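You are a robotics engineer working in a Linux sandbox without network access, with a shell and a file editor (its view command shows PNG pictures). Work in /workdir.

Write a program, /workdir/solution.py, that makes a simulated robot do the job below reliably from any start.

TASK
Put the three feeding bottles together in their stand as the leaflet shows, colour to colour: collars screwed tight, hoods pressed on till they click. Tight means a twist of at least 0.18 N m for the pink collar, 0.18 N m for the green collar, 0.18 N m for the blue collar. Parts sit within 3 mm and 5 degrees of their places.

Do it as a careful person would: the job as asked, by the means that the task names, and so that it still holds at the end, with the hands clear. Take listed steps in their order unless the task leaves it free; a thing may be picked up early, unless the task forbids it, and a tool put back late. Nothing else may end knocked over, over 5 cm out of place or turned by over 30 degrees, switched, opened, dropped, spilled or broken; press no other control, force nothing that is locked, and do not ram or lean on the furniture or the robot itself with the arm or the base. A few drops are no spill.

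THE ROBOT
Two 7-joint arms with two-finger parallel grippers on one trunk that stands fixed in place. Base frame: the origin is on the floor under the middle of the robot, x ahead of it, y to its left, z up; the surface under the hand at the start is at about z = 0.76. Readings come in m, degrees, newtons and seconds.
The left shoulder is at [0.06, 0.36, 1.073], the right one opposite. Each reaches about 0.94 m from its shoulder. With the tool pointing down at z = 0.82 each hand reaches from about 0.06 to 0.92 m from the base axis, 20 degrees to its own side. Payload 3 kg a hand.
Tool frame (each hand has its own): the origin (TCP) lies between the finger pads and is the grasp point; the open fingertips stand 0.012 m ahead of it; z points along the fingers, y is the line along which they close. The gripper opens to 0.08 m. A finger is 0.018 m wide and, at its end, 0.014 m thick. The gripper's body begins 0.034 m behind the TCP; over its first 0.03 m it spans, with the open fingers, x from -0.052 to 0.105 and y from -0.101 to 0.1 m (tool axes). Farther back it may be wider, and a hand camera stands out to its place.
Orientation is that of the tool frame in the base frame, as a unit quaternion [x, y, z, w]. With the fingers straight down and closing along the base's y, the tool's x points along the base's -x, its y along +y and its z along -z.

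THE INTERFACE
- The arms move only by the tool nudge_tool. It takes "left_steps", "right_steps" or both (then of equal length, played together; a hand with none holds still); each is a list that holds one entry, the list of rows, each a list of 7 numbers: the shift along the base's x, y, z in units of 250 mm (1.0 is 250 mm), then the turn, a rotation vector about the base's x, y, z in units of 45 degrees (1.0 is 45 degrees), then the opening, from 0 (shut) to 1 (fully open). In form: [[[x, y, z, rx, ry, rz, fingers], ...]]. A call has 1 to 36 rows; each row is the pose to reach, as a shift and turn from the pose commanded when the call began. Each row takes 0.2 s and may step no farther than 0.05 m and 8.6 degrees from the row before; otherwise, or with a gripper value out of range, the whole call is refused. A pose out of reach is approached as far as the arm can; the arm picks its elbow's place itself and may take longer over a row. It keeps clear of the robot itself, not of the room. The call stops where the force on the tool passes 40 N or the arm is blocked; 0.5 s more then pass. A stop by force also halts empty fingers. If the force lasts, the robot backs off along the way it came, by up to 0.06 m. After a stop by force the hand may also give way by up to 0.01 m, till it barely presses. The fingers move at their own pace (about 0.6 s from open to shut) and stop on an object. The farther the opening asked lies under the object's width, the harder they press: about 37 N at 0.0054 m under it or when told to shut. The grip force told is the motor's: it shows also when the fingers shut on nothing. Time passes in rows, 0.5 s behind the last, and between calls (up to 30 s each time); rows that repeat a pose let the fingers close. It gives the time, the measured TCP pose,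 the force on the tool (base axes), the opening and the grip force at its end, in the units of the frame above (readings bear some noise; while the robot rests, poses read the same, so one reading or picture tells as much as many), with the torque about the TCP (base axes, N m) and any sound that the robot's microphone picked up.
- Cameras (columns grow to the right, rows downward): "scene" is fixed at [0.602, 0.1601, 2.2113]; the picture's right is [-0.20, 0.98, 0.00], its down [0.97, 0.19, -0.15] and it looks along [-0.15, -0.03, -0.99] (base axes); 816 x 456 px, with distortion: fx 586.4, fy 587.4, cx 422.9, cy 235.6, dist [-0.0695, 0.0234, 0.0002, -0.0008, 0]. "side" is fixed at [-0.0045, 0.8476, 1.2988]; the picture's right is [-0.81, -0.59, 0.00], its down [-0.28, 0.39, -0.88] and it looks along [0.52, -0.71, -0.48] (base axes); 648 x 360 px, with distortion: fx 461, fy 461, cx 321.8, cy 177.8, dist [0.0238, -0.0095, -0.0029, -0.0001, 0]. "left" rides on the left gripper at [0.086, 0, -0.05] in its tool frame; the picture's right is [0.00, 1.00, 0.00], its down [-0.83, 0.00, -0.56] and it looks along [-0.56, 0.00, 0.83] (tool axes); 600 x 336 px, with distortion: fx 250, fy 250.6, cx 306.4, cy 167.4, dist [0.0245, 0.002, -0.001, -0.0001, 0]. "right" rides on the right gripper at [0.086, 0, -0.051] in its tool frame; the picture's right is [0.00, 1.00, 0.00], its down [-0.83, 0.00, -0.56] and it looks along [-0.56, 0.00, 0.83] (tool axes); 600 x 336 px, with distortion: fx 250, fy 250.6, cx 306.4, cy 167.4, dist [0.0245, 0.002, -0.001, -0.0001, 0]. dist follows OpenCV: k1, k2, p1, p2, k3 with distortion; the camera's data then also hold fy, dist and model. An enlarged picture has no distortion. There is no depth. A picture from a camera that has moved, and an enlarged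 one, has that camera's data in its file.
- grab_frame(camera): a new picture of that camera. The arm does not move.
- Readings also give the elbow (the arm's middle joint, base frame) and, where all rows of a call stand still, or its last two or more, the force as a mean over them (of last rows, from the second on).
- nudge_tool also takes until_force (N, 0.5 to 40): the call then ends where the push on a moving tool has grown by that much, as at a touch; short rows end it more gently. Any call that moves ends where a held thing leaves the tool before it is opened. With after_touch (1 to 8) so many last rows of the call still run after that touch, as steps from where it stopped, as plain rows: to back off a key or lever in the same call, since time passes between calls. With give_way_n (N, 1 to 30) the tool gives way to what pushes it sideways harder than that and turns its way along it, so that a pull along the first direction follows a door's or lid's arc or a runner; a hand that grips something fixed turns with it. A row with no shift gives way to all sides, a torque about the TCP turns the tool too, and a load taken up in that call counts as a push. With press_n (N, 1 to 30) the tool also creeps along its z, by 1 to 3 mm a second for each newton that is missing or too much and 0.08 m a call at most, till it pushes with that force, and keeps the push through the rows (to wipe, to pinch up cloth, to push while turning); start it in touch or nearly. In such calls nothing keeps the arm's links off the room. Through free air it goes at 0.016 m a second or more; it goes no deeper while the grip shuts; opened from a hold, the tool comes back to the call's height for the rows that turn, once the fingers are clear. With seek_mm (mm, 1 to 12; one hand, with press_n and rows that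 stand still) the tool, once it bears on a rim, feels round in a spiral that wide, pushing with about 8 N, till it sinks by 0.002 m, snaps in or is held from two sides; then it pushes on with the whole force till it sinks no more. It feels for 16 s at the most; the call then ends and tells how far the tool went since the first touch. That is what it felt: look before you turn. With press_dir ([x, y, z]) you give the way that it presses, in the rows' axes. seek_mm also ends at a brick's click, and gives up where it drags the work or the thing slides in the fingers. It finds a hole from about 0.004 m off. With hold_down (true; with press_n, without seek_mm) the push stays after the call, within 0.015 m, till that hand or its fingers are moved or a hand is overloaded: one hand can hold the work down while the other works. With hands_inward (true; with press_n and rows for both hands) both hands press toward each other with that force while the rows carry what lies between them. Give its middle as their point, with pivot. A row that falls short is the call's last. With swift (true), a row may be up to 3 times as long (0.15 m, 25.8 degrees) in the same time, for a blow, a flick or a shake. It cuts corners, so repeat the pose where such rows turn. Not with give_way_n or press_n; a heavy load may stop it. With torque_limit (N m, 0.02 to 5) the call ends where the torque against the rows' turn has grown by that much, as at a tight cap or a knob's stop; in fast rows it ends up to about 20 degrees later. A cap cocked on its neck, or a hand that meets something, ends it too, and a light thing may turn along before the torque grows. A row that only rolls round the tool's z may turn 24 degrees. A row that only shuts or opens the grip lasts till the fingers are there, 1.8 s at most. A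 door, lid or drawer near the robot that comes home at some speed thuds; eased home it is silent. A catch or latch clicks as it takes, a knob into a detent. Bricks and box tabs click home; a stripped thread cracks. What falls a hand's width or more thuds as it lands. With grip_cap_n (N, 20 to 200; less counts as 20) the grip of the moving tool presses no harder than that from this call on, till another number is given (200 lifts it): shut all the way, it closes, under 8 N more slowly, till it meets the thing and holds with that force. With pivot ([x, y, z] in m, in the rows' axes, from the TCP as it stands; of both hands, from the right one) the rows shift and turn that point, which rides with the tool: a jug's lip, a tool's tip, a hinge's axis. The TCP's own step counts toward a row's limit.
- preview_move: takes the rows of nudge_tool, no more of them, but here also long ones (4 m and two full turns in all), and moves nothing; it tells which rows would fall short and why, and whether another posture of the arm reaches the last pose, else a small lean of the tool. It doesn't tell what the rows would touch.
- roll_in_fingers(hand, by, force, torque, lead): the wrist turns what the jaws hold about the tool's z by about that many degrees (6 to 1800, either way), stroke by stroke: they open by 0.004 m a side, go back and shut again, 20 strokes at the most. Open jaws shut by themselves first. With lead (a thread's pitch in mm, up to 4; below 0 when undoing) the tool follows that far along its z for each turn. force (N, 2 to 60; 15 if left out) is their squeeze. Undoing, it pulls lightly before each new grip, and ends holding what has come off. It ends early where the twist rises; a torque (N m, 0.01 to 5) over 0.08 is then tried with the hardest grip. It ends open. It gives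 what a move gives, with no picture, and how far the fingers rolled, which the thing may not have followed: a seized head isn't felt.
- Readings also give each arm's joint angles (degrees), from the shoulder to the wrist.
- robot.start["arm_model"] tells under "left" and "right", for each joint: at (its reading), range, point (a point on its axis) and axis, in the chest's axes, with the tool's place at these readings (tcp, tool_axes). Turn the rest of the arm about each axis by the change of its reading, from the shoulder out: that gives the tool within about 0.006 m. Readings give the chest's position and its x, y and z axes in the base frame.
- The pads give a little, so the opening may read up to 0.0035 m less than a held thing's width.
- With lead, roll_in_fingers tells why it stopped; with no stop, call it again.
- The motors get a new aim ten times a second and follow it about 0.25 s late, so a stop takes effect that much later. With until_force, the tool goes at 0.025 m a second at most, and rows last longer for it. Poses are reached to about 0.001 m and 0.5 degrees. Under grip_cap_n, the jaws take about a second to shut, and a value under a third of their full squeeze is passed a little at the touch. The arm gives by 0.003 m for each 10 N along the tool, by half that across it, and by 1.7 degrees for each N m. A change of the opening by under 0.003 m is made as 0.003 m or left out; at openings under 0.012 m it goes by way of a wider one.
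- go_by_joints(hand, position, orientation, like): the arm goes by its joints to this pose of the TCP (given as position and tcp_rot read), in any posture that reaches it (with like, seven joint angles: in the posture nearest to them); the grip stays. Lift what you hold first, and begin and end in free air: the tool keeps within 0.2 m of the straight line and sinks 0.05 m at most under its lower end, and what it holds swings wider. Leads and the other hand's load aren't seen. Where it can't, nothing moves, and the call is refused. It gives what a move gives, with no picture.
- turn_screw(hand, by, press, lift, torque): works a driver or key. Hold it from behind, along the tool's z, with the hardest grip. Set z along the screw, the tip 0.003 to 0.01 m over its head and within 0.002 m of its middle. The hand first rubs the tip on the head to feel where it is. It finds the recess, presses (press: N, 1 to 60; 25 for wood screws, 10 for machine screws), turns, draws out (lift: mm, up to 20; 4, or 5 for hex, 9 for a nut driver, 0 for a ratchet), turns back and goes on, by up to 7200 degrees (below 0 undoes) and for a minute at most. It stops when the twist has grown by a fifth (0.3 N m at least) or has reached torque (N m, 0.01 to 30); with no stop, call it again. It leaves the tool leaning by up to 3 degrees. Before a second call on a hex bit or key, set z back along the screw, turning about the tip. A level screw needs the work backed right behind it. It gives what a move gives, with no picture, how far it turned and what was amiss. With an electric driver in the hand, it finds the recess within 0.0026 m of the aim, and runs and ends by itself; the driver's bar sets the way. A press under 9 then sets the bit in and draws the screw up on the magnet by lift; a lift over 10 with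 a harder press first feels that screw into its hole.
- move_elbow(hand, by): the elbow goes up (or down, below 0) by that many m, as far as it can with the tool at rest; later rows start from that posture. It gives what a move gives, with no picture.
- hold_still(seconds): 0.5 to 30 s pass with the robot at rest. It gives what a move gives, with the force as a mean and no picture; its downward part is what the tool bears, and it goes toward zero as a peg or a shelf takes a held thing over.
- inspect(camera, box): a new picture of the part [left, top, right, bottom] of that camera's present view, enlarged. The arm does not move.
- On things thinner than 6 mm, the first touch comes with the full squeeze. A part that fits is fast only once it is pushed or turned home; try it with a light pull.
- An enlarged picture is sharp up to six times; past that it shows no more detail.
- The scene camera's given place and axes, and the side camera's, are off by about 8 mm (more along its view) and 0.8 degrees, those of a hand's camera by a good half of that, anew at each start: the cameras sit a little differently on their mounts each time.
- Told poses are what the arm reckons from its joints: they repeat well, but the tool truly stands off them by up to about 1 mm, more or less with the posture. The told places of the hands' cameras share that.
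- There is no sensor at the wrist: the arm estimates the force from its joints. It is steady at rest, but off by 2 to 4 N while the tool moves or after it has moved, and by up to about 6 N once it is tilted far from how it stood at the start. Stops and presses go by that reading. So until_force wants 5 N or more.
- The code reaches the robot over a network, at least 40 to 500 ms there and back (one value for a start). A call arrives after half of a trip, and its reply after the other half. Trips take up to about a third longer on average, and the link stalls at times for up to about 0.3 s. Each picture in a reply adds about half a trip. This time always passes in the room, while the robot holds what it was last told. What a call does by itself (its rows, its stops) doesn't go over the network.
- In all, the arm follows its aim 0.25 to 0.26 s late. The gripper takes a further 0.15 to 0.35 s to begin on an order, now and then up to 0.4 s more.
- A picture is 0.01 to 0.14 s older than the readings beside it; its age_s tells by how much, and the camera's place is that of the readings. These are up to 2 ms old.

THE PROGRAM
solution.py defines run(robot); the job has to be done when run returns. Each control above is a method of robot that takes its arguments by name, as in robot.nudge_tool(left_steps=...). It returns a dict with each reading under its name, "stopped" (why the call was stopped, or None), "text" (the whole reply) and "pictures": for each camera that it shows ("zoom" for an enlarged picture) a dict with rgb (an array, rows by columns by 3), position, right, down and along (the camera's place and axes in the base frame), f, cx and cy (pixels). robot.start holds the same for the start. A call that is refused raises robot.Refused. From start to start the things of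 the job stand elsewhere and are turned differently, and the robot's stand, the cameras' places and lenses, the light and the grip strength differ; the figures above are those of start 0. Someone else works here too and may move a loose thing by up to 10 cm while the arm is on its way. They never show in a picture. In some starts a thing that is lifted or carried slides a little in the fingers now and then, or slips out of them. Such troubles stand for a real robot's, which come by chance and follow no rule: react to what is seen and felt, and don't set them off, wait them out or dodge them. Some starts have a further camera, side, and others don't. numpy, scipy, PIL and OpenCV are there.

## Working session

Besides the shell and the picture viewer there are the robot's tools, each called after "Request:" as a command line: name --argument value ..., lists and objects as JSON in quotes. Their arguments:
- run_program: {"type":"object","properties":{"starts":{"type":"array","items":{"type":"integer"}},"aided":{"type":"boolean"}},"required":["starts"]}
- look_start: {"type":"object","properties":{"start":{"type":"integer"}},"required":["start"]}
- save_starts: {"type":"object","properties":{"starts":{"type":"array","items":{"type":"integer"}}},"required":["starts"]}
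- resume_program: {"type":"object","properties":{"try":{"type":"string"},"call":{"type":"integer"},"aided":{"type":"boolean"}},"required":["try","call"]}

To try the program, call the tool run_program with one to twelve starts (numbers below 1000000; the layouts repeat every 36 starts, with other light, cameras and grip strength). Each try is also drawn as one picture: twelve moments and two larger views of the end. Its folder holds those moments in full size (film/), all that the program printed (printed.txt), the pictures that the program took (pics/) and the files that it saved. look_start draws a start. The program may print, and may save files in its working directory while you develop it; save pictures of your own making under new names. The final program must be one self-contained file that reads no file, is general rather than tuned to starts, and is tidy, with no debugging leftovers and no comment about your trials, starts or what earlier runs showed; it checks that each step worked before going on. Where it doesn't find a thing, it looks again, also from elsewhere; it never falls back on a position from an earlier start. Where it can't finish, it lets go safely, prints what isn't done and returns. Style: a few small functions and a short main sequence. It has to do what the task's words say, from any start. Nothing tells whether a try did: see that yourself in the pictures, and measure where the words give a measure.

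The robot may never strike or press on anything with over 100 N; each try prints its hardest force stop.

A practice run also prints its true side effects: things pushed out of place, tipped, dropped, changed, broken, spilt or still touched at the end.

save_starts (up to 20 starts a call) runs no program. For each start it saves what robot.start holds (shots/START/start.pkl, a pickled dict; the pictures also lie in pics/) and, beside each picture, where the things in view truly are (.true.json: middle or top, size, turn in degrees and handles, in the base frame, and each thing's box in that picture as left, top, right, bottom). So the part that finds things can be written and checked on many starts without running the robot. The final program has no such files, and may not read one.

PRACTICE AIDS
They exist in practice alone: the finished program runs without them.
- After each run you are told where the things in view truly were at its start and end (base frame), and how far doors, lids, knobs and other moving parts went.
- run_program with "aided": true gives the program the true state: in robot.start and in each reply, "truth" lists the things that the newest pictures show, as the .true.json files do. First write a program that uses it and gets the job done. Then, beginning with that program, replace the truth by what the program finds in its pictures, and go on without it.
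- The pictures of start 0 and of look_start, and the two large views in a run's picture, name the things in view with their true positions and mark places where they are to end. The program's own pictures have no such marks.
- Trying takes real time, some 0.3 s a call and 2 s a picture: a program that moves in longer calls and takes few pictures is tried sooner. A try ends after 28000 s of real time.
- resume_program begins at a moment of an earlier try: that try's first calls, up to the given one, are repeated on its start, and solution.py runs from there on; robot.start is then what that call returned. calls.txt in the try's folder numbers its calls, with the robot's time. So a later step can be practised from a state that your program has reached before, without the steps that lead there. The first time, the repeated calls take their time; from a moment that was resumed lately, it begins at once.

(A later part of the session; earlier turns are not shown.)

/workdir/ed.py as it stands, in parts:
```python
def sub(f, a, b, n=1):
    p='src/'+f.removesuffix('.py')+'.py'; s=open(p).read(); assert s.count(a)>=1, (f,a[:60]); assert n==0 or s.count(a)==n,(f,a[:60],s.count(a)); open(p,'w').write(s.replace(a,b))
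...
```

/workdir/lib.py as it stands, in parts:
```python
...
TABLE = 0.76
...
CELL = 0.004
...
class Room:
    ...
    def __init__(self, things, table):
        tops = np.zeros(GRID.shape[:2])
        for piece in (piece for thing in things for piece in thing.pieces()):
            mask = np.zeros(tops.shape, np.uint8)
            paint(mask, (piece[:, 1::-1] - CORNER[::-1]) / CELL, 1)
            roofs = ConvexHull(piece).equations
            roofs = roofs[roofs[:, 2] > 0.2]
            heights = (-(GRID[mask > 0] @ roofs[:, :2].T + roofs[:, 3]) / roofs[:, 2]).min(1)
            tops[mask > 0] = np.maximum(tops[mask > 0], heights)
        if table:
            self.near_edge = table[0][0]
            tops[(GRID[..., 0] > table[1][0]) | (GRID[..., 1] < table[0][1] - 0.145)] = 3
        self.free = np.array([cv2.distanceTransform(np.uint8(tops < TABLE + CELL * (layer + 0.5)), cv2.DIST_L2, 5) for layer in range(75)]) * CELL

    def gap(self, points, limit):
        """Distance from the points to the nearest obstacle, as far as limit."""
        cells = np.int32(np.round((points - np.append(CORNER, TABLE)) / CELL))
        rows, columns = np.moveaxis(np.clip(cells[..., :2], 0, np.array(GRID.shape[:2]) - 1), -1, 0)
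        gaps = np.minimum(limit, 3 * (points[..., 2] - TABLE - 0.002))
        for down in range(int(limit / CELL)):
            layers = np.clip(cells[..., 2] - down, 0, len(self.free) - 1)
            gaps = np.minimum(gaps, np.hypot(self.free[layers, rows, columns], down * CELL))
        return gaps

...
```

Request:
run_program --starts '[72,73,74,75,76,77,78,79,80,81,82,83]'

```text
start 72: the program ran to its end; ended at 1319 s after 696 calls; force stops 1, the hardest at 40 N; side effects: none; picture: runs/038_start72/film.png
truly, at the start (base frame, m): bottle stand middle [0.559, 0.127, 0.776], turned -82.0 degrees; pink feeding bottle middle [0.472, 0.332, 0.817], turned 20.0 degrees; vent tube middle [0.514, 0.51, 0.775], turned -38.0 degrees; teat middle [0.42, -0.057, 0.782], turned 159.0 degrees; green feeding bottle middle [0.429, 0.215, 0.817], turned -24.0 degrees; vent tube middle [0.34, 0.366, 0.768], turned -126.0 degrees; teat middle [0.386, -0.185, 0.782], turned 40.0 degrees; blue feeding bottle middle [0.418, 0.554, 0.817], turned 87.0 degrees; vent tube middle [0.58, 0.341, 0.771], turned 146.0 degrees; teat middle [0.517, -0.048, 0.782], turned 172.0 degrees; pink collar middle [0.703, -0.19, 0.769], turned 179.0 degrees; pink hood middle [0.401, -0.301, 0.785], turned 138.0 degrees; green collar middle [0.494, -0.148, 0.769], turned -9.0 degrees; green hood middle [0.656, -0.273, 0.785], turned 33.0 degrees; blue collar middle [0.407, 0.093, 0.769], turned -75.0 degrees; blue hood middle [0.578, -0.136, 0.785], turned -48.0 degrees
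truly, at the end (base frame, m): bottle stand middle [0.56, 0.128, 0.776], turned -81.0 degrees; pink feeding bottle middle [0.547, 0.211, 0.827], turned -3.0 degrees; vent tube middle [0.547, 0.211, 0.836], turned 128.0 degrees; teat middle [0.572, 0.043, 0.904], turned 156.0 degrees; green feeding bottle middle [0.561, 0.128, 0.827], turned -37.0 degrees; vent tube middle [0.572, 0.043, 0.836], turned 113.0 degrees; teat middle [0.547, 0.211, 0.904], turned -25.0 degrees; blue feeding bottle middle [0.572, 0.043, 0.827], turned 35.0 degrees; vent tube middle [0.561, 0.128, 0.836], turned 141.0 degrees; teat middle [0.561, 0.128, 0.904], turned 167.0 degrees; pink collar middle [0.547, 0.211, 0.883], turned -71.0 degrees; pink hood middle [0.547, 0.211, 0.91], turned -101.0 degrees; green collar middle [0.561, 0.128, 0.883], turned 76.0 degrees; green hood middle [0.561, 0.128, 0.91], turned 93.0 degrees; blue collar middle [0.572, 0.043, 0.883], turned -5.0 degrees; blue hood middle [0.572, 0.043, 0.91], turned -39.0 degrees
The blue collar is tight at 0.39 N m.
The green collar is tight at 0.61 N m.
The pink collar is tight at 0.52 N m.
real 2925 sim 1319.0

start 73: the program ran to its end; ended at 1304 s after 691 calls; force stops 0; side effects: none; picture: runs/038_start73/film.png
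truly, at the start (base frame, m): bottle stand middle [0.564, 0.182, 0.776], turned -103.0 degrees; pink feeding bottle middle [0.448, 0.146, 0.817], turned 1.0 degrees; vent tube middle [0.396, 0.527, 0.771], turned 127.0 degrees; teat middle [0.458, -0.12, 0.782], turned -98.0 degrees; green feeding bottle middle [0.688, 0.489, 0.817], turned 128.0 degrees; vent tube middle [0.513, 0.572, 0.775], turned 31.0 degrees; teat middle [0.361, 0.172, 0.782], turned 155.0 degrees; blue feeding bottle middle [0.591, 0.378, 0.817], turned -34.0 degrees; vent tube middle [0.405, 0.255, 0.771], turned 70.0 degrees; teat middle [0.39, 0.052, 0.782], turned 167.0 degrees; pink collar middle [0.546, -0.12, 0.769], turned -36.0 degrees; pink hood middle [0.387, -0.208, 0.785], turned -92.0 degrees; green collar middle [0.493, -0.023, 0.769], turned -45.0 degrees; green hood middle [0.687, -0.126, 0.785], turned -28.0 degrees; blue collar middle [0.568, -0.336, 0.769], turned 109.0 degrees; blue hood middle [0.523, -0.221, 0.785], turned 105.0 degrees
truly, at the end (base frame, m): bottle stand middle [0.563, 0.182, 0.776], turned -103.0 degrees; pink feeding bottle middle [0.583, 0.266, 0.827], turned 16.0 degrees; vent tube middle [0.564, 0.182, 0.836], turned -82.0 degrees; teat middle [0.564, 0.182, 0.904], turned -92.0 degrees; green feeding bottle middle [0.564, 0.182, 0.827], turned 76.0 degrees; vent tube middle [0.582, 0.267, 0.836], turned -21.0 degrees; teat middle [0.583, 0.266, 0.904], turned 138.0 degrees; blue feeding bottle middle [0.545, 0.099, 0.827], turned -47.0 degrees; vent tube middle [0.544, 0.098, 0.836], turned -140.0 degrees; teat middle [0.544, 0.098, 0.904], turned 175.0 degrees; pink collar middle [0.583, 0.266, 0.883], turned 52.0 degrees; pink hood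 middle [0.583, 0.266, 0.91], turned 100.0 degrees; green collar middle [0.564, 0.182, 0.883], turned 34.0 degrees; green hood middle [0.564, 0.182, 0.91], turned -16.0 degrees; blue collar middle [0.545, 0.099, 0.883], turned -124.0 degrees; blue hood middle [0.545, 0.099, 0.91], turned 129.0 degrees
Trouble: the blue bottle slipped out of the fingers.
The blue collar is tight at 0.56 N m.
The green collar is tight at 0.40 N m.
The pink collar is tight at 0.54 N m.
real 2647 sim 1304.0

start 74: the program ran to its end; ended at 1222 s after 655 calls; force stops 0; side effects: none; picture: runs/038_start74/film.png
truly, at the start (base frame, m): bottle stand middle [0.566, 0.144, 0.776], turned -86.0 degrees; pink feeding bottle middle [0.523, 0.37, 0.817], turned -110.0 degrees; vent tube middle [0.541, 0.593, 0.771], turned 100.0 degrees; teat middle [0.496, -0.135, 0.782], turned 123.0 degrees; green feeding bottle middle [0.441, 0.233, 0.817], turned 35.0 degrees; vent tube middle [0.663, 0.167, 0.771], turned 1.0 degrees; teat middle [0.455, -0.224, 0.782], turned 37.0 degrees; blue feeding bottle middle [0.444, 0.573, 0.817], turned 82.0 degrees; vent tube middle [0.714, 0.473, 0.771], turned 154.0 degrees; teat middle [0.628, -0.192, 0.782], turned -7.0 degrees; pink collar middle [0.72, -0.169, 0.769], turned -78.0 degrees; pink hood middle [0.483, -0.04, 0.785], turned -155.0 degrees; green collar middle [0.447, 0.131, 0.769], turned -55.0 degrees; green hood middle [0.496, -0.33, 0.785], turned -135.0 degrees; blue collar middle [0.612, -0.315, 0.769], turned 88.0 degrees; blue hood middle [0.641, -0.077, 0.785], turned -63.0 degrees
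truly, at the end (base frame, m): bottle stand middle [0.566, 0.144, 0.776], turned -86.0 degrees; pink feeding bottle middle [0.56, 0.23, 0.827], turned -124.0 degrees; vent tube middle [0.56, 0.23, 0.836], turned 97.0 degrees; teat middle [0.573, 0.059, 0.904], turned 135.0 degrees; green feeding bottle middle [0.566, 0.144, 0.827], turned 22.0 degrees; vent tube middle [0.572, 0.059, 0.836], turned -83.0 degrees; teat middle [0.56, 0.231, 0.904], turned 94.0 degrees; blue feeding bottle middle [0.573, 0.059, 0.827], turned 39.0 degrees; vent tube middle [0.566, 0.145, 0.836], turned -83.0 degrees; teat middle [0.566, 0.145, 0.904], turned -1.0 degrees; pink collar middle [0.56, 0.23, 0.883], turned 41.0 degrees; pink hood middle [0.56, 0.23, 0.91], turned -145.0 degrees; green collar middle [0.566, 0.144, 0.883], turned 33.0 degrees; green hood middle [0.566, 0.144, 0.91], turned -92.0 degrees; blue collar middle [0.573, 0.059, 0.883], turned -157.0 degrees; blue hood middle [0.573, 0.059, 0.91], turned -49.0 degrees
Trouble: the teat is not seen where it was.
The blue collar is tight at 0.65 N m.
The green collar is tight at 0.69 N m.
The pink collar is tight at 0.70 N m.
real 2616 sim 1221.6

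start 75: the program ran to its end; ended at 1258 s after 674 calls; force stops 0; side effects: none; picture: runs/038_start75/film.png
truly, at the start (base frame, m): bottle stand middle [0.464, 0.157, 0.776], turned -99.0 degrees; pink feeding bottle middle [0.658, 0.135, 0.817], turned -97.0 degrees; vent tube middle [0.691, 0.586, 0.779], turned -77.0 degrees; teat middle [0.696, -0.178, 0.782], turned 172.0 degrees; green feeding bottle middle [0.637, 0.422, 0.817], turned 155.0 degrees; vent tube middle [0.496, 0.49, 0.775], turned 147.0 degrees; teat middle [0.435, -0.158, 0.782], turned -91.0 degrees; blue feeding bottle middle [0.502, 0.36, 0.817], turned -95.0 degrees; vent tube middle [0.675, 0.305, 0.771], turned -11.0 degrees; teat middle [0.591, 0.125, 0.782], turned 177.0 degrees; pink collar middle [0.662, -0.068, 0.769], turned -142.0 degrees; pink hood middle [0.576, -0.326, 0.785], turned -172.0 degrees; green collar middle [0.65, 0.023, 0.769], turned -155.0 degrees; green hood middle [0.448, -0.085, 0.785], turned 11.0 degrees; blue collar middle [0.691, -0.27, 0.769], turned -84.0 degrees; blue hood middle [0.472, -0.259, 0.785], turned -34.0 degrees
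truly, at the end (base frame, m): bottle stand middle [0.465, 0.156, 0.776], turned -99.0 degrees; pink feeding bottle middle [0.478, 0.239, 0.827], turned 41.0 degrees; vent tube middle [0.477, 0.24, 0.836], turned 52.0 degrees; teat middle [0.464, 0.156, 0.904], turned -136.0 degrees; green feeding bottle middle [0.464, 0.156, 0.827], turned 102.0 degrees; vent tube middle [0.451, 0.071, 0.836], turned -69.0 degrees; teat middle [0.478, 0.24, 0.904], turned 72.0 degrees; blue feeding bottle middle [0.451, 0.071, 0.827], turned -134.0 degrees; vent tube middle [0.463, 0.156, 0.836], turned -128.0 degrees; teat middle [0.451, 0.071, 0.904], turned 167.0 degrees; pink collar middle [0.478, 0.239, 0.883], turned 120.0 degrees; pink hood middle [0.478, 0.239, 0.91], turned -127.0 degrees; green collar middle [0.464, 0.156, 0.883], turned -70.0 degrees; green hood middle [0.464, 0.156, 0.91], turned 43.0 degrees; blue collar middle [0.451, 0.071, 0.883], turned 41.0 degrees; blue hood middle [0.451, 0.071, 0.91], turned -3.0 degrees
The blue collar is tight at 0.52 N m.
The green collar is tight at 0.50 N m.
The pink collar is tight at 0.52 N m.
real 2674 sim 1257.4

start 76: the program ran to its end; ended at 1570 s after 761 calls; force stops 2, the hardest at 40 N; side effects: none; picture: runs/038_start76/film.png
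truly, at the start (base frame, m): bottle stand middle [0.475, 0.125, 0.776], turned 83.0 degrees; pink feeding bottle middle [0.538, 0.397, 0.817], turned -168.0 degrees; vent tube middle [0.751, 0.41, 0.771], turned -100.0 degrees; teat middle [0.543, -0.341, 0.782], turned -168.0 degrees; green feeding bottle middle [0.416, 0.32, 0.817], turned -20.0 degrees; vent tube middle [0.614, 0.2, 0.771], turned -96.0 degrees; teat middle [0.595, -0.135, 0.782], turned -160.0 degrees; blue feeding bottle middle [0.441, 0.403, 0.817], turned 176.0 degrees; vent tube middle [0.615, 0.352, 0.771], turned -3.0 degrees; teat middle [0.373, 0.012, 0.782], turned -136.0 degrees; pink collar middle [0.379, -0.087, 0.769], turned 92.0 degrees; pink hood middle [0.744, -0.297, 0.785], turned 157.0 degrees; green collar middle [0.738, -0.143, 0.769], turned -89.0 degrees; green hood middle [0.452, -0.07, 0.785], turned 2.0 degrees; blue collar middle [0.49, -0.161, 0.769], turned -176.0 degrees; blue hood middle [0.609, 0.04, 0.785], turned -42.0 degrees
truly, at the end (base frame, m): bottle stand middle [0.476, 0.125, 0.776], turned 83.0 degrees; pink feeding bottle middle [0.466, 0.04, 0.827], turned 168.0 degrees; vent tube middle [0.485, 0.209, 0.836], turned 12.0 degrees; teat middle [0.484, 0.209, 0.904], turned -28.0 degrees; green feeding bottle middle [0.475, 0.125, 0.827], turned -69.0 degrees; vent tube middle [0.474, 0.125, 0.836], turned -90.0 degrees; teat middle [0.475, 0.125, 0.904], turned -131.0 degrees; blue feeding bottle middle [0.485, 0.209, 0.827], turned -107.0 degrees; vent tube middle [0.466, 0.04, 0.836], turned -113.0 degrees; teat middle [0.466, 0.04, 0.904], turned -129.0 degrees; pink collar middle [0.466, 0.04, 0.883], turned -167.0 degrees; pink hood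 middle [0.466, 0.04, 0.91], turned -159.0 degrees; green collar middle [0.475, 0.125, 0.883], turned 1.0 degrees; green hood middle [0.475, 0.125, 0.91], turned 13.0 degrees; blue collar middle [0.485, 0.209, 0.883], turned 38.0 degrees; blue hood middle [0.485, 0.209, 0.91], turned -61.0 degrees
Trouble: the tube slipped out of the fingers.
Trouble: the tube has swung in the fingers.
Trouble: the tube is not seen where it was.
The blue collar is tight at 0.49 N m.
The green collar is tight at 0.44 N m.
The pink collar is tight at 0.64 N m.
real 2989 sim 1569.7

start 77: the program ran to its end; ended at 1267 s after 659 calls; force stops 1, the hardest at 40 N; side effects: none; picture: runs/038_start77/film.png
truly, at the start (base frame, m): bottle stand middle [0.485, 0.15, 0.776], turned -90.0 degrees; pink feeding bottle middle [0.538, 0.401, 0.817], turned 104.0 degrees; vent tube middle [0.334, 0.472, 0.771], turned -163.0 degrees; teat middle [0.366, 0.115, 0.782], turned 102.0 degrees; green feeding bottle middle [0.435, 0.348, 0.817], turned 130.0 degrees; vent tube middle [0.345, 0.342, 0.771], turned -10.0 degrees; teat middle [0.352, 0.012, 0.782], turned -89.0 degrees; blue feeding bottle middle [0.325, 0.196, 0.817], turned -56.0 degrees; vent tube middle [0.626, 0.501, 0.771], turned 73.0 degrees; teat middle [0.574, 0.134, 0.782], turned -127.0 degrees; pink collar middle [0.537, -0.166, 0.769], turned -151.0 degrees; pink hood middle [0.601, -0.34, 0.785], turned 23.0 degrees; green collar middle [0.496, -0.287, 0.769], turned -102.0 degrees; green hood middle [0.562, -0.077, 0.785], turned 86.0 degrees; blue collar middle [0.416, -0.14, 0.769], turned 177.0 degrees; blue hood middle [0.692, -0.15, 0.785], turned 98.0 degrees
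truly, at the end (base frame, m): bottle stand middle [0.485, 0.15, 0.776], turned -90.0 degrees; pink feeding bottle middle [0.485, 0.235, 0.827], turned -165.0 degrees; vent tube middle [0.485, 0.235, 0.836], turned 90.0 degrees; green feeding bottle middle [0.484, 0.149, 0.827], turned 107.0 degrees; vent tube middle [0.484, 0.064, 0.836], turned -97.0 degrees; teat middle [0.483, 0.063, 0.904], turned -97.0 degrees; blue feeding bottle middle [0.484, 0.064, 0.827], turned -91.0 degrees; vent tube middle [0.484, 0.148, 0.836], turned -87.0 degrees; teat middle [0.484, 0.148, 0.904], turned -137.0 degrees; pink collar middle [0.485, 0.235, 0.883], turned 102.0 degrees; pink hood middle [0.485, 0.235, 0.91], turned 69.0 degrees; green collar middle [0.484, 0.149, 0.883], turned 22.0 degrees; green hood middle [0.484, 0.149, 0.91], turned 72.0 degrees; blue collar middle [0.484, 0.064, 0.883], turned -66.0 degrees; blue hood middle [0.484, 0.064, 0.91], turned 128.0 degrees; drying rack middle [0.455, 0.49, 0.78], turned -90.0 degrees
The blue collar is tight at 0.65 N m.
The green collar is tight at 0.41 N m.
The pink collar is tight at 0.39 N m.
real 2563 sim 1266.1

start 78: the program ran to its end; ended at 1220 s after 665 calls; force stops 0; side effects: none; picture: runs/038_start78/film.png
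truly, at the start (base frame, m): bottle stand middle [0.573, 0.19, 0.776], turned -111.0 degrees; pink feeding bottle middle [0.436, 0.159, 0.817], turned -16.0 degrees; vent tube middle [0.634, 0.561, 0.775], turned -24.0 degrees; teat middle [0.63, 0.003, 0.782], turned 180.0 degrees; green feeding bottle middle [0.825, 0.438, 0.817], turned -178.0 degrees; vent tube middle [0.422, 0.428, 0.771], turned 180.0 degrees; teat middle [0.432, -0.14, 0.782], turned 102.0 degrees; blue feeding bottle middle [0.424, 0.325, 0.817], turned 95.0 degrees; vent tube middle [0.534, 0.476, 0.776], turned -176.0 degrees; teat middle [0.467, -0.037, 0.782], turned 47.0 degrees; pink collar middle [0.724, -0.227, 0.769], turned -162.0 degrees; pink hood middle [0.543, -0.048, 0.785], turned 178.0 degrees; green collar middle [0.633, -0.238, 0.769], turned -118.0 degrees; green hood middle [0.454, -0.337, 0.785], turned -47.0 degrees; blue collar middle [0.758, -0.118, 0.769], turned -83.0 degrees; blue hood middle [0.588, -0.132, 0.785], turned 11.0 degrees
truly, at the end (base frame, m): bottle stand middle [0.575, 0.19, 0.776], turned -112.0 degrees; pink feeding bottle middle [0.606, 0.269, 0.827], turned -3.0 degrees; vent tube middle [0.575, 0.189, 0.836], turned -88.0 degrees; teat middle [0.543, 0.109, 0.904], turned -173.0 degrees; green feeding bottle middle [0.575, 0.19, 0.827], turned 83.0 degrees; vent tube middle [0.606, 0.268, 0.836], turned -62.0 degrees; teat middle [0.606, 0.268, 0.904], turned -66.0 degrees; blue feeding bottle middle [0.543, 0.109, 0.827], turned 74.0 degrees; vent tube middle [0.543, 0.109, 0.836], turned -82.0 degrees; teat middle [0.575, 0.189, 0.904], turned 40.0 degrees; pink collar middle [0.606, 0.269, 0.883], turned -51.0 degrees; pink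 hood middle [0.606, 0.269, 0.91], turned 178.0 degrees; green collar middle [0.575, 0.19, 0.883], turned -23.0 degrees; green hood middle [0.575, 0.19, 0.91], turned 7.0 degrees; blue collar middle [0.543, 0.109, 0.883], turned 31.0 degrees; blue hood middle [0.543, 0.109, 0.91], turned 22.0 degrees
The blue collar is tight at 0.60 N m.
The green collar is tight at 0.76 N m.
The pink collar is tight at 0.74 N m.
real 2583 sim 1219.4

start 79: the program did not end by itself; ended at 48 s after 25 calls; force stops 0; side effects: none; picture: runs/038_start79/film.png
truly, at the start (base frame, m): bottle stand middle [0.523, 0.199, 0.776], turned -90.0 degrees; pink feeding bottle middle [0.354, 0.127, 0.817], turned 170.0 degrees; vent tube middle [0.485, 0.378, 0.771], turned -83.0 degrees; teat middle [0.379, -0.206, 0.782], turned 116.0 degrees; green feeding bottle middle [0.423, 0.628, 0.817], turned -23.0 degrees; vent tube middle [0.55, 0.617, 0.771], turned -103.0 degrees; teat middle [0.43, 0.082, 0.782], turned -88.0 degrees; blue feeding bottle middle [0.382, 0.219, 0.817], turned 123.0 degrees; vent tube middle [0.699, 0.473, 0.771], turned -157.0 degrees; teat middle [0.465, -0.22, 0.782], turned -112.0 degrees; pink collar middle [0.497, -0.116, 0.769], turned -93.0 degrees; pink hood middle [0.635, -0.334, 0.785], turned 47.0 degrees; green collar middle [0.359, -0.129, 0.769], turned 114.0 degrees; green hood middle [0.597, -0.206, 0.785], turned 173.0 degrees; blue collar middle [0.332, -0.013, 0.769], turned -89.0 degrees; blue hood middle [0.395, -0.322, 0.785], turned -67.0 degrees
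truly, at the end (base frame, m): bottle stand middle [0.523, 0.199, 0.776], turned -90.0 degrees; pink feeding bottle middle [0.354, 0.127, 0.817], turned 170.0 degrees; vent tube middle [0.485, 0.378, 0.771], turned -83.0 degrees; teat middle [0.379, -0.206, 0.782], turned 116.0 degrees; green feeding bottle middle [0.423, 0.628, 0.817], turned -23.0 degrees; vent tube middle [0.55, 0.617, 0.771], turned -103.0 degrees; teat middle [0.43, 0.082, 0.782], turned -88.0 degrees; blue feeding bottle middle [0.382, 0.219, 0.817], turned 123.0 degrees; vent tube middle [0.699, 0.473, 0.771], turned -157.0 degrees; teat middle [0.465, -0.22, 0.782], turned -112.0 degrees; pink collar middle [0.497, -0.116, 0.769], turned -93.0 degrees; pink hood middle [0.635, -0.334, 0.785], turned 47.0 degrees; green collar middle [0.359, -0.129, 0.769], turned 114.0 degrees; green hood middle [0.597, -0.206, 0.785], turned 173.0 degrees; blue collar middle [0.332, -0.013, 0.769], turned -89.0 degrees; blue hood middle [0.395, -0.322, 0.785], turned -67.0 degrees

start 80: the program ran to its end; ended at 1320 s after 671 calls; force stops 0; side effects: none; picture: runs/038_start80/film.png
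truly, at the start (base frame, m): bottle stand middle [0.656, 0.104, 0.776], turned -94.0 degrees; pink feeding bottle middle [0.623, 0.311, 0.817], turned 178.0 degrees; vent tube middle [0.507, 0.167, 0.771], turned 108.0 degrees; teat middle [0.533, 0.059, 0.782], turned 37.0 degrees; green feeding bottle middle [0.702, 0.333, 0.817], turned -80.0 degrees; vent tube middle [0.835, 0.486, 0.771], turned -50.0 degrees; teat middle [0.499, -0.399, 0.782], turned 147.0 degrees; blue feeding bottle middle [0.494, 0.265, 0.817], turned 52.0 degrees; vent tube middle [0.587, 0.538, 0.771], turned 54.0 degrees; teat middle [0.785, -0.118, 0.782], turned -82.0 degrees; pink collar middle [0.518, -0.043, 0.769], turned -78.0 degrees; pink hood middle [0.604, -0.121, 0.785], turned 169.0 degrees; green collar middle [0.51, -0.216, 0.769], turned 54.0 degrees; green hood middle [0.619, -0.341, 0.785], turned 12.0 degrees; blue collar middle [0.717, -0.252, 0.769], turned -149.0 degrees; blue hood middle [0.687, -0.103, 0.785], turned -11.0 degrees
truly, at the end (base frame, m): bottle stand middle [0.656, 0.103, 0.776], turned -94.0 degrees; pink feeding bottle middle [0.661, 0.189, 0.827], turned 155.0 degrees; vent tube middle [0.65, 0.018, 0.836], turned 108.0 degrees; teat middle [0.65, 0.018, 0.904], turned 17.0 degrees; green feeding bottle middle [0.656, 0.102, 0.827], turned 36.0 degrees; vent tube middle [0.662, 0.188, 0.836], turned -35.0 degrees; teat middle [0.656, 0.102, 0.904], turned -25.0 degrees; blue feeding bottle middle [0.65, 0.018, 0.827], turned 23.0 degrees; vent tube middle [0.656, 0.102, 0.836], turned 99.0 degrees; teat middle [0.662, 0.188, 0.904], turned -87.0 degrees; pink collar middle [0.661, 0.189, 0.883], turned 21.0 degrees; pink hood middle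 [0.661, 0.189, 0.91], turned -178.0 degrees; green collar middle [0.656, 0.102, 0.883], turned -57.0 degrees; green hood middle [0.656, 0.102, 0.91], turned 15.0 degrees; blue collar middle [0.65, 0.018, 0.883], turned -44.0 degrees; blue hood middle [0.65, 0.018, 0.91], turned 2.0 degrees
The blue collar is tight at 0.49 N m.
The green collar is tight at 0.47 N m.
The pink collar is tight at 0.47 N m.
real 2767 sim 1319.4

start 81: the program ran to its end; ended at 1264 s after 680 calls; force stops 0; side effects: none; picture: runs/038_start81/film.png
truly, at the start (base frame, m): bottle stand middle [0.512, 0.167, 0.776], turned 94.0 degrees; pink feeding bottle middle [0.356, 0.353, 0.817], turned -47.0 degrees; vent tube middle [0.371, 0.469, 0.775], turned -84.0 degrees; teat middle [0.541, -0.036, 0.782], turned -114.0 degrees; green feeding bottle middle [0.651, 0.481, 0.817], turned 26.0 degrees; vent tube middle [0.473, 0.384, 0.771], turned -29.0 degrees; teat middle [0.436, -0.241, 0.782], turned -146.0 degrees; blue feeding bottle middle [0.378, 0.26, 0.817], turned 15.0 degrees; vent tube middle [0.51, 0.424, 0.771], turned -128.0 degrees; teat middle [0.409, 0.102, 0.782], turned 59.0 degrees; pink collar middle [0.753, -0.171, 0.769], turned 100.0 degrees; pink hood middle [0.336, -0.129, 0.785], turned -158.0 degrees; green collar middle [0.376, -0.037, 0.769], turned 28.0 degrees; green hood middle [0.333, -0.254, 0.785], turned 51.0 degrees; blue collar middle [0.563, -0.162, 0.769], turned 7.0 degrees; blue hood middle [0.666, -0.291, 0.785], turned 29.0 degrees
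truly, at the end (base frame, m): bottle stand middle [0.513, 0.167, 0.776], turned 93.0 degrees; pink feeding bottle middle [0.518, 0.081, 0.827], turned -76.0 degrees; vent tube middle [0.518, 0.082, 0.836], turned -118.0 degrees; teat middle [0.513, 0.166, 0.904], turned -124.0 degrees; green feeding bottle middle [0.513, 0.166, 0.827], turned -11.0 degrees; vent tube middle [0.513, 0.166, 0.836], turned -111.0 degrees; teat middle [0.518, 0.081, 0.904], turned -119.0 degrees; blue feeding bottle middle [0.508, 0.251, 0.827], turned -9.0 degrees; vent tube middle [0.508, 0.252, 0.836], turned 88.0 degrees; teat middle [0.507, 0.252, 0.904], turned 78.0 degrees; pink collar middle [0.518, 0.081, 0.883], turned -124.0 degrees; pink hood middle [0.518, 0.081, 0.91], turned -145.0 degrees; green collar middle [0.513, 0.166, 0.883], turned 101.0 degrees; green hood middle [0.513, 0.166, 0.91], turned 70.0 degrees; blue collar middle [0.508, 0.251, 0.883], turned 85.0 degrees; blue hood middle [0.508, 0.251, 0.91], turned 72.0 degrees
Trouble: the tube does not stay put in the fingers.
The blue collar is tight at 0.86 N m.
The green collar is tight at 0.57 N m.
The pink collar is tight at 0.54 N m.
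real 2595 sim 1263.1

start 82: the program ran to its end; ended at 1096 s after 634 calls; force stops 1, the hardest at 40 N; side effects: none; picture: runs/038_start82/film.png
truly, at the start (base frame, m): bottle stand middle [0.512, 0.05, 0.776], turned -172.0 degrees; pink feeding bottle middle [0.45, 0.159, 0.817], turned -166.0 degrees; vent tube middle [0.569, 0.504, 0.771], turned 115.0 degrees; teat middle [0.387, -0.07, 0.782], turned 134.0 degrees; green feeding bottle middle [0.556, 0.23, 0.817], turned -72.0 degrees; vent tube middle [0.721, 0.333, 0.771], turned 124.0 degrees; teat middle [0.574, -0.084, 0.782], turned -162.0 degrees; blue feeding bottle middle [0.419, 0.297, 0.817], turned -21.0 degrees; vent tube middle [0.38, 0.502, 0.771], turned 85.0 degrees; teat middle [0.442, -0.319, 0.782], turned 92.0 degrees; pink collar middle [0.49, -0.41, 0.769], turned -54.0 degrees; pink hood middle [0.464, -0.134, 0.785], turned 93.0 degrees; green collar middle [0.498, -0.222, 0.769], turned 30.0 degrees; green hood middle [0.385, -0.435, 0.785], turned -1.0 degrees; blue collar middle [0.591, -0.36, 0.769], turned -55.0 degrees; blue hood middle [0.598, -0.208, 0.785], turned -43.0 degrees
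truly, at the end (base frame, m): bottle stand middle [0.512, 0.05, 0.776], turned -172.0 degrees; pink feeding bottle middle [0.597, 0.061, 0.827], turned -155.0 degrees; vent tube middle [0.427, 0.039, 0.836], turned -143.0 degrees; teat middle [0.511, 0.05, 0.904], turned 161.0 degrees; green feeding bottle middle [0.512, 0.05, 0.827], turned -40.0 degrees; vent tube middle [0.597, 0.061, 0.836], turned -37.0 degrees; teat middle [0.427, 0.039, 0.904], turned -154.0 degrees; blue feeding bottle middle [0.427, 0.038, 0.827], turned -48.0 degrees; vent tube middle [0.512, 0.05, 0.836], turned 13.0 degrees; teat middle [0.597, 0.06, 0.904], turned 137.0 degrees; pink collar middle [0.597, 0.061, 0.883], turned 102.0 degrees; pink hood middle [0.597, 0.061, 0.91], turned 107.0 degrees; green collar middle [0.512, 0.05, 0.883], turned -168.0 degrees; green hood middle [0.512, 0.05, 0.91], turned 58.0 degrees; blue collar middle [0.427, 0.038, 0.883], turned 75.0 degrees; blue hood middle [0.427, 0.038, 0.91], turned -14.0 degrees
The blue collar is tight at 0.76 N m.
The green collar is tight at 0.36 N m.
The pink collar is tight at 0.59 N m.
real 2354 sim 1095.7

start 83: the program ran to its end; ended at 1333 s after 649 calls; force stops 0; side effects: none; picture: runs/038_start83/film.png
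truly, at the start (base frame, m): bottle stand middle [0.438, 0.159, 0.776], turned 92.0 degrees; pink feeding bottle middle [0.445, 0.361, 0.817], turned 166.0 degrees; vent tube middle [0.603, 0.61, 0.771], turned -82.0 degrees; teat middle [0.327, 0.057, 0.782], turned 140.0 degrees; green feeding bottle middle [0.598, 0.442, 0.817], turned 68.0 degrees; vent tube middle [0.315, 0.334, 0.771], turned -166.0 degrees; teat middle [0.327, 0.216, 0.782], turned 154.0 degrees; blue feeding bottle middle [0.33, 0.131, 0.817], turned -170.0 degrees; vent tube middle [0.4, 0.611, 0.771], turned -178.0 degrees; teat middle [0.453, -0.082, 0.782], turned -1.0 degrees; pink collar middle [0.328, -0.037, 0.769], turned -23.0 degrees; pink hood middle [0.402, -0.167, 0.785], turned 86.0 degrees; green collar middle [0.29, -0.279, 0.769], turned -153.0 degrees; green hood middle [0.634, -0.169, 0.785], turned 19.0 degrees; blue collar middle [0.498, -0.289, 0.769], turned 8.0 degrees; blue hood middle [0.389, -0.253, 0.785], turned -53.0 degrees
truly, at the end (base frame, m): bottle stand middle [0.439, 0.16, 0.776], turned 92.0 degrees; pink feeding bottle middle [0.442, 0.074, 0.827], turned 131.0 degrees; vent tube middle [0.438, 0.159, 0.836], turned 132.0 degrees; teat middle [0.435, 0.244, 0.904], turned 133.0 degrees; green feeding bottle middle [0.438, 0.159, 0.827], turned 34.0 degrees; vent tube middle [0.443, 0.074, 0.836], turned -137.0 degrees; teat middle [0.438, 0.159, 0.904], turned 169.0 degrees; blue feeding bottle middle [0.435, 0.245, 0.827], turned -174.0 degrees; vent tube middle [0.435, 0.244, 0.836], turned -59.0 degrees; teat middle [0.442, 0.074, 0.904], turned 10.0 degrees; pink collar middle [0.442, 0.074, 0.883], turned 68.0 degrees; pink hood middle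 [0.442, 0.074, 0.91], turned 102.0 degrees; green collar middle [0.438, 0.159, 0.883], turned -117.0 degrees; green hood middle [0.438, 0.159, 0.91], turned 50.0 degrees; blue collar middle [0.435, 0.245, 0.883], turned 149.0 degrees; blue hood middle [0.435, 0.245, 0.91], turned -13.0 degrees
The blue collar is tight at 0.52 N m.
The green collar is tight at 0.67 N m.
The pink collar is tight at 0.42 N m.
real 2801 sim 1332.7
```

```bash
cd /workdir; ls -la runs/038_start79 runs/038_start79/pics; cat runs/038_start79/printed.txt; cat runs/038_start79/calls.txt; echo; ls -la runs/036_start1017;  cat runs/036_start1017/printed.txt; tail -12 runs/036_start1017/calls.txt; cat v/fkF.txt | grep -v "^  " ; free -m
```

```text
runs/038_start79:
total 1280
drwxr-xr-x   4 agent agent    4096 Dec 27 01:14 .
drwxr-xr-x 100 agent agent    4096 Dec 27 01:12 ..
-rw-r--r--   1 agent agent     507 Jan  1  1970 calls.txt
drwxr-xr-x   2 agent agent    4096 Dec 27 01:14 film
-rw-r--r--   1 agent agent 1195240 Jan  1  1970 film.png
drwxr-xr-x   2 agent agent    4096 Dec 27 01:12 pics
-rw-r--r--   1 agent agent       0 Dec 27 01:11 printed.txt
-rw-r--r--   1 agent agent   93797 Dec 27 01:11 solution.py

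runs/038_start79/pics:
total 4856
drwxr-xr-x 2 agent agent   4096 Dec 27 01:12 .
drwxr-xr-x 4 agent agent   4096 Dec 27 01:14 ..
-rw-r--r-- 1 agent agent    269 Jan  1  1970 000_left.json
-rw-r--r-- 1 agent agent 297432 Jan  1  1970 000_left.png
-rw-r--r-- 1 agent agent    274 Jan  1  1970 000_right.json
-rw-r--r-- 1 agent agent 289878 Jan  1  1970 000_right.png
-rw-r--r-- 1 agent agent    277 Jan  1  1970 000_scene.json
-rw-r--r-- 1 agent agent 521500 Jan  1  1970 000_scene.png
-rw-r--r-- 1 agent agent    278 Jan  1  1970 000_side.json
-rw-r--r-- 1 agent agent 315424 Jan  1  1970 000_side.png
-rw-r--r-- 1 agent agent    187 Jan  1  1970 005_zoom.json
-rw-r--r-- 1 agent agent 294459 Jan  1  1970 005_zoom.png
-rw-r--r-- 1 agent agent    195 Jan  1  1970 007_zoom.json
-rw-r--r-- 1 agent agent 295752 Jan  1  1970 007_zoom.png
-rw-r--r-- 1 agent agent    193 Jan  1  1970 010_zoom.json
-rw-r--r-- 1 agent agent 316829 Jan  1  1970 010_zoom.png
-rw-r--r-- 1 agent agent    195 Jan  1  1970 012_zoom.json
-rw-r--r-- 1 agent agent 323919 Jan  1  1970 012_zoom.png
-rw-r--r-- 1 agent agent    195 Jan  1  1970 015_zoom.json
-rw-r--r-- 1 agent agent 312859 Jan  1  1970 015_zoom.png
-rw-r--r-- 1 agent agent    199 Jan  1  1970 018_zoom.json
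-rw-r--r-- 1 agent agent 322922 Jan  1  1970 018_zoom.png
-rw-r--r-- 1 agent agent    199 Jan  1  1970 020_zoom.json
-rw-r--r-- 1 agent agent 338128 Jan  1  1970 020_zoom.png
-rw-r--r-- 1 agent agent    200 Jan  1  1970 023_zoom.json
-rw-r--r-- 1 agent agent 347018 Jan  1  1970 023_zoom.png
-rw-r--r-- 1 agent agent    199 Jan  1  1970 027_zoom.json
-rw-r--r-- 1 agent agent 305784 Jan  1  1970 027_zoom.png
-rw-r--r-- 1 agent agent    197 Jan  1  1970 029_zoom.json
-rw-r--r-- 1 agent agent 276503 Jan  1  1970 029_zoom.png
-rw-r--r-- 1 agent agent    197 Jan  1  1970 032_zoom.json
-rw-r--r-- 1 agent agent 311335 Jan  1  1970 032_zoom.png
1 2.8 s go_by_joints
2 5.0 s go_by_joints
3 8.0 s go_by_joints
4 8.4 s inspect
5 11.8 s go_by_joints
6 12.1 s inspect
7 14.4 s go_by_joints
8 14.8 s inspect
9 17.1 s go_by_joints
10 17.4 s inspect
11 19.8 s go_by_joints
12 20.2 s inspect
13 25.7 s go_by_joints
14 26.1 s inspect
15 29.3 s go_by_joints
16 29.6 s inspect
17 32.8 s go_by_joints
18 33.2 s inspect
19 37.1 s go_by_joints
20 40.1 s go_by_joints
21 40.5 s inspect
22 43.7 s go_by_joints
23 44.0 s inspect
24 47.1 s go_by_joints
25 47.5 s inspect

total 1456
drwxr-xr-x   4 agent agent    4096 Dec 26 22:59 .
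drwxr-xr-x 100 agent agent    4096 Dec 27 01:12 ..
-rw-r--r--   1 agent agent     857 Jan  1  1970 calls.txt
drwxr-xr-x   2 agent agent    4096 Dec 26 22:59 film
-rw-r--r--   1 agent agent 1369318 Jan  1  1970 film.png
drwxr-xr-x   2 agent agent    4096 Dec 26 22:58 pics
-rw-r--r--   1 agent agent      46 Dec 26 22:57 printed.txt
-rw-r--r--   1 agent agent   93834 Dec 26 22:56 solution.py
Trouble: the looks at the stand do not agree.
31 54.4 s inspect
32 59.1 s go_by_joints
33 59.5 s inspect
34 62.6 s go_by_joints
35 63.0 s inspect
36 66.1 s go_by_joints
37 66.5 s inspect
38 70.2 s go_by_joints
39 72.5 s go_by_joints
40 72.8 s inspect
41 75.9 s go_by_joints
42 76.2 s inspect
0 sim 1057 real 380 [tube, tube, tube] bo0.4/0.8/0.3 tu0.8/1.0/2.0 te0.5/0.3/0.8 co0.4/0.5/1.1 ho1.0/0.2/1.0 
1 sim 992 real 166 [tube] bo0.7/0.5/0.5 tu0.4/0.8/1.5 te0.7/0.2/0.7 co0.8/0.5/1.0 ho1.0/0.2/1.2 
2 sim 967 real 221 [tube] tu0.8/1.3/1.5 bo0.4/0.6/0.4 te0.6/0.3/0.9 co0.7/0.4/1.1 ho0.5/0.6/1.0 
3 sim 1027 real 255 [tube, tube] bo0.8/0.5/0.3 tu0.7/1.4/1.7 te0.7/0.5/0.8 co0.6/0.3/1.0 ho1.1/0.2/1.0 
4 sim 967 real 172 [tube] bo0.5/0.6/0.7 tu0.5/0.6/1.6 te0.6/0.1/0.8 co0.3/0.5/1.3 ho0.6/0.2/1.1 
5 sim 977 real 154 [teat] te0.7/0.4/0.7 bo0.6/0.5/0.0 tu0.2/0.9/1.3 co1.0/0.2/1.0 ho0.9/0.2/1.3 
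6 sim 995 real 149 [tube, tube] bo0.4/0.3/0.9 tu0.5/0.9/1.7 te0.4/0.2/1.0 co0.6/0.6/1.1 ho0.8/0.2/1.3 
7 sim 930 real 122 [] bo0.5/0.7/0.2 tu0.3/0.4/1.7 te0.6/0.4/0.8 co0.6/0.1/1.3 ho1.2/0.3/1.2 
8 sim 1023 real 153 [tube, tube, tube] bo0.4/0.7/0.0 tu0.8/0.8/2.5 te0.5/0.3/1.0 co0.7/0.3/1.0 ho0.7/0.2/1.1 
9 sim 1012 real 159 [tube, tube] bo0.7/0.4/0.4 tu0.5/0.7/2.2 te0.6/0.2/0.7 co0.4/0.1/1.5 ho0.8/0.3/1.2 
10 sim 900 real 125 [] bo0.5/0.3/0.5 tu0.3/0.8/1.4 te0.4/0.4/0.7 co0.5/0.5/1.1 ho0.9/0.2/1.0 
11 sim 985 real 141 [tube] bo0.4/0.5/0.7 tu0.8/0.6/1.6 te0.3/0.3/0.7 co0.7/0.3/1.2 ho0.6/0.8/0.9 
12 sim 989 real 146 [tube, tube] bo0.7/0.6/0.0 tu0.8/0.4/2.2 te0.6/0.3/0.7 co0.7/0.1/1.0 ho1.0/0.1/1.1 
13 sim 974 real 138 [tube] bo0.4/0.6/0.0 tu0.5/1.0/1.7 te0.5/0.4/0.9 co0.3/0.1/1.6 ho0.9/0.4/1.1 
14 sim 1034 real 165 [tube, tube] bo0.5/0.8/0.0 tu0.8/1.0/1.9 te0.7/0.4/0.9 co0.3/0.4/1.0 ho0.6/0.8/0.9 
15 sim 967 real 183 [tube, tube] bo0.7/0.4/0.2 tu0.8/0.8/1.6 te0.5/0.5/0.7 co0.6/0.2/1.1 ho1.0/0.1/1.0 
16 sim 1003 real 154 [tube, tube] bo0.4/0.6/0.7 tu0.7/0.7/1.7 te0.4/0.6/0.8 co0.4/0.2/1.1 ho0.7/0.4/0.9 
17 sim 1020 real 144 [tube, tube] bo0.7/0.7/0.2 tu1.4/0.5/1.6 te0.3/0.7/0.7 co0.6/0.1/1.1 ho0.8/0.4/0.9 
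18 sim 979 real 150 [tube] bo0.7/0.3/0.5 tu0.4/0.8/2.0 te0.4/0.4/0.7 co0.4/0.3/1.1 ho0.7/0.2/1.2 
               total        used        free      shared  buff/cache   available
Mem:            3984         632        3192          13         395        3351
Swap:              0           0           0
```

```bash
cd /workdir; cat t40.py; cat replay.py
```

```text
import sys, glob, os, time, faulthandler, importlib.util, pic, truth, numpy as np
faulthandler.enable(); faulthandler.dump_traceback_later(200)
run=sys.argv[1]; src=open(f'runs/{run}/solution.py').read().split('import pickle, time, traceback')[0]
import types; lib=types.ModuleType('old'); sys.modules['old']=lib; exec(compile(src,'old','exec'),lib.__dict__); from old import *
pics=sorted(glob.glob(f'runs/{sys.argv[1]}/pics/*zoom.png'))
class Robot:
    class Refused(Exception): pass
    def __init__(s): s.start=truth.start(int(sys.argv[1].split('start')[1])%36); s.k=0
    def go_by_joints(s,hand,position,orientation,like):
        print('go',hand,np.round(position,3)); return {hand+'_position':position,hand+'_tcp_rot':orientation,hand+'_joint angles':like,'stopped':None,'text':''}
    def nudge_tool(s,**k):
        a=B.arms['right_steps' in k]; r=np.array(k[a.side+'_steps'][0][-1]); q=a.chain.follow(a.posture()[None],r[:3]*.25,9)[0][-1,0]
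        return {a.side+'_position':a.pose()[0]+r[:3]*.25,a.side+'_joint angles':np.degrees(q),'stopped':None,'text':''}
    def inspect(s,camera,box):
        c=pic.load(pics[s.k]); s.k+=1; print('look',s.k,camera,box,c['rgb'].shape,np.round(c['position'],3),round(time.time()-t0,1)); return {'pictures':{'zoom':c}}
t0=time.time(); B=Bench(Robot())
for k in range(2):
    try: recover(B)
    except Trouble as t: print(t); B.troubles[None]+=1
from lib import *
import pic, truth, pickle, glob, time, sys, os, re
from PIL import Image
def overlay(view, things, scale=1):
    im = cv2.resize(view.im, None, fx=scale, fy=scale, interpolation=cv2.INTER_CUBIC)
    for t in things:
        p, n = view.outline(t)
        for u in (view.project(p)+.5)*scale-.5:
            if 0<=u[0]<im.shape[1]-1 and 0<=u[1]<im.shape[0]-1: im[int(round(u[1])), int(round(u[0]))] = (255,0,0)
    return im
def load(d, mounts=None, upto=None):
    d = 'runs/'+d; L = pickle.load(open(d+'/log.pkl','rb')); V=[]; wood={}
    for f,e in zip(sorted(glob.glob(d+'/pics/*zoom.png'), key=lambda f:int(os.path.basename(f).split('_')[0])), L['log'][:upto]):
        c = pic.load(f); h=e['side']; p,R=e['pose']; wood.setdefault(h, wood_chroma(c['rgb']))
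        v = View(c, wood[h], np.zeros(6) if mounts is None else L['mounts'][h=='right'])
        v=v.hiding([x@R.T+p for x in hand_shape(e['width'])[:2]+(Thing(**e['load']).pieces() if e['load'] else [])])
        v.h=h; v.im=c['rgb']; v.e=e; v.name=os.path.basename(f)[:-9]; V.append(v)
    return V, L
def sheet(ims, cols, out='v/a.png'):
    ims = list(ims); ims += [np.zeros_like(ims[0])]*(-len(ims)%cols)
    Image.fromarray(np.vstack([np.hstack(ims[k:k+cols]) for k in range(0,len(ims),cols)])).save(out)
def true_things(s, T=None):
    out=[]
    for t in (T or truth.things(s%36)):
        n=t['name']; c=np.array(t['centre'])
        if n=='vent tube' or n=='bottle stand' or 'leaflet' in n: continue
        kind=n.split()[-1]; col='amber' if kind=='teat' else n.split()[0]
        out.append(Thing(kind,col,np.array([c[0],c[1],TABLE]),np.eye(3)))
    return out
def crop(v, t, half=40, scale=4, tint=False, reach=3):
    c=np.int32(v.project(t.middle())); pad=200
    src = v.im if not tint else np.repeat(np.uint8(np.clip(v.tints[t.colour]*100,0,255))[...,None],3,2)
    im=cv2.copyMakeBorder(src,pad,pad,pad,pad,cv2.BORDER_CONSTANT)
    c=np.clip(c,-pad+half,np.array(v.rgb.shape[1::-1])+pad-half-1)
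    im=cv2.resize(im[c[1]+pad-half:c[1]+pad+half,c[0]+pad-half:c[0]+pad+half],None,fx=scale,fy=scale,interpolation=cv2.INTER_CUBIC)
    p,n=v.outline(t)
    def dot(u,col):
        u=(u-c+half+.5)*scale-.5
        if 0<=u[0]<im.shape[1]-1 and 0<=u[1]<im.shape[0]-1: im[int(u[1]):int(u[1])+2,int(u[0]):int(u[0])+2]=col
    for u in v.project(p): dot(u,(255,0,0))
    pts,gaps,_=v.edges(t,reach)
    for q,g in zip(pts,gaps):
        k=np.argmin(np.linalg.norm(p-q,axis=1))
        if np.isfinite(g): dot(v.project(q)+g*n[k],(255,255,0))
    return im
def edgeplot(v, things, scale=2, reach=6):
    im=cv2.resize(v.im,None,fx=scale,fy=scale,interpolation=cv2.INTER_CUBIC)
    def dot(u,col):
        u=(u+.5)*scale-.5
        if 0<=u[0]<im.shape[1]-1 and 0<=u[1]<im.shape[0]-1: im[int(u[1]):int(u[1])+2,int(u[0]):int(u[0])+2]=col
    for t in things:
        p,n=v.outline(t)
        for u in v.project(p): dot(u,(255,0,0))
        pts,gaps,_=v.edges(t,reach)
        for q,g in zip(pts,gaps):
            k=np.argmin(np.linalg.norm(p-q,axis=1))
            if np.isfinite(g): dot(v.project(q)+g*n[k],(255,255,0))
    return im
def things_of(e):
    s=e['state']; T=[Thing(**t) for t in s['fixtures']+s['loose']+sum(s['stacks'].values(),[])]
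    rings=[t for t in T if t.kind=='ring']
    return T+[replace(r,kind='stand',colour='white') for r in rings[1:2]]
def same(v, f=600, size=(300,400), c=(150,60)):
    M=np.array([[f/v.f,0,c[0]-f/v.f*v.centre[0]],[0,f/v.f,c[1]-f/v.f*v.centre[1]]])
    return cv2.warpAffine(v.im,M,size,flags=cv2.INTER_CUBIC)
class _Fake:
    class Refused(Exception): pass
    def __init__(s,n): s.start=truth.start(n%36)
def bench_at(run, i):
    """bench as at look i of a run (other arm: its last logged posture or lookout)"""
    L=pickle.load(open(f'runs/{run}/log.pkl','rb')); e=L['log'][i]; s=e['state']; b=Bench(_Fake(int(run.split('start')[1])))
    T=lambda d: d and Thing(**d)
    b.table=s['table']; b.fixtures=[T(d) for d in s['fixtures']]; b.loose=[T(d) for d in s['loose']]; b.stacks={c:[T(d) for d in v] for c,v in s['stacks'].items()}
    for a in b.arms: a.walls=Room([],b.table)
    for a,m,w,l in zip(b.arms,s['mounts'],s['woods'],s['loads']):
        a.mount,a.wood,a.load=m,w,T(l)
        if a.side==e['side']: put(a,e['q'])
        else: put(a,b.lookout(a,LOOKOUTS[a.side][0]).posture)
    return b
def put(a,q):
    _,_,p,R=a.chain.forward(np.array(q)[None]); a.readings[a.side+'_joint angles']=np.degrees(q); a.readings[a.side+'_position']=p[0]; a.readings[a.side+'_tcp_rot']=Rotation.from_matrix(R[0]).as_quat()
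def explain(b, arm, goal, start=None):
    other=b.other(arm); room=b.room(); path=np.linspace(arm.posture() if start is None else start,goal.posture,24)
    print('q',np.degrees(path[[0,-1]]).round().astype(int).tolist())
    print('room',(room.margin(arm,path,arm.width(),arm.load)*1000).round().astype(int).tolist())
    print('balls',((room.gap(balls(arm,path)[:,:8],.1)-BALL).min(0)*1000).round().astype(int).tolist())
    print('other',(apart(balls(arm,path),balls(other,other.posture()[None]))*1000).round().astype(int).tolist())
def bench_call(run, call):
    """bench as after a call, with both arms' logged postures"""
    L=pickle.load(open(f'runs/{run}/log.pkl','rb')); S=L['states']; s=pickle.loads(S[max(k for k in S if k<=call)]); b=Bench(_Fake(int(run.split('start')[1])))
    T=lambda d: d and Thing(**d)
    b.table=s['table']; b.fixtures=[T(d) for d in s['fixtures']]; b.loose=[T(d) for d in s['loose']]; b.stacks={c:[T(d) for d in v] for c,v in s['stacks'].items()}
    for a in b.arms: a.walls=Room([],b.table)
    for a,m,w,l,g in zip(b.arms,s['mounts'],s['woods'],s['loads'],s.get('swings',(0,0))): a.mount,a.wood,a.load,a.swings=m,w,T(l),g
    for l in open(f'runs/{run}/trace.txt'):
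        m=re.match(r' *(\d+) +\S+ +([lr]) .* w (\S+) .*q (\[.*\])',l)
        if m and int(m[1])<=call:
            a=b.arms[m[2]=='r']; put(a,np.radians(eval(m[4]))); a.readings[a.side+'_gripper_width']=float(m[3])
    return b
```

```bash
cd /workdir; cat ed.py; python3 - <<'E'
from ed import *
sub('g_room', '''        self.free = np.array([cv2.distanceTransform(np.uint8(tops < TABLE + CELL * (layer + 0.5)), cv2.DIST_L2, 5) for layer in range(75)]) * CELL
''', '''        self.free = np.empty((75, *tops.shape), np.float16)
        for layer, free in enumerate(self.free):
            free[:] = np.minimum(1, CELL * cv2.distanceTransform(np.uint8(tops < TABLE + CELL * (layer + 0.5)), cv2.DIST_L2, 5))
''')
sub('g_room', "np.hypot(self.free[layers, rows, columns], down * CELL)", "np.hypot(self.free[layers, rows, columns], down * CELL, dtype=np.float32)")
E
./build.sh lib.py; python3 t44.py 038_start79 | tail -22
```

```text
def sub(f, a, b, n=1):
    p='src/'+f.removesuffix('.py')+'.py'; s=open(p).read(); assert s.count(a)>=1, (f,a[:60]); assert n==0 or s.count(a)==n,(f,a[:60],s.count(a)); open(p,'w').write(s.replace(a,b))
def between(f, a, b, new):
    p='src/'+f.removesuffix('.py')+'.py'; s=open(p).read(); i=s.index(a); j=s.index(b,i) if b else len(s); open(p,'w').write(s[:i]+new+s[j:])
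look 9 (332, 600, 3) (246, 246) 3.9
go (246, 246)
look 10 (332, 600, 3) (246, 246) 4.1
go (246, 246)
look 11 (332, 600, 3) (246, 246) 4.4
surveyed (235, 246) 9.639458656311035 Counter()
pink collar (236, 246)
green collar (236, 246)
green hood (236, 246)
tube (213, 275)
blue collar (236, 275)
teat (236, 275)
tube (244, 283)
pink bottle (244, 283)
pink hood (244, 283)
teat (244, 283)
blue hood (244, 283)
green bottle (244, 283)
tube (213, 284)
teat (236, 284)
blue bottle (236, 284)
2263
```

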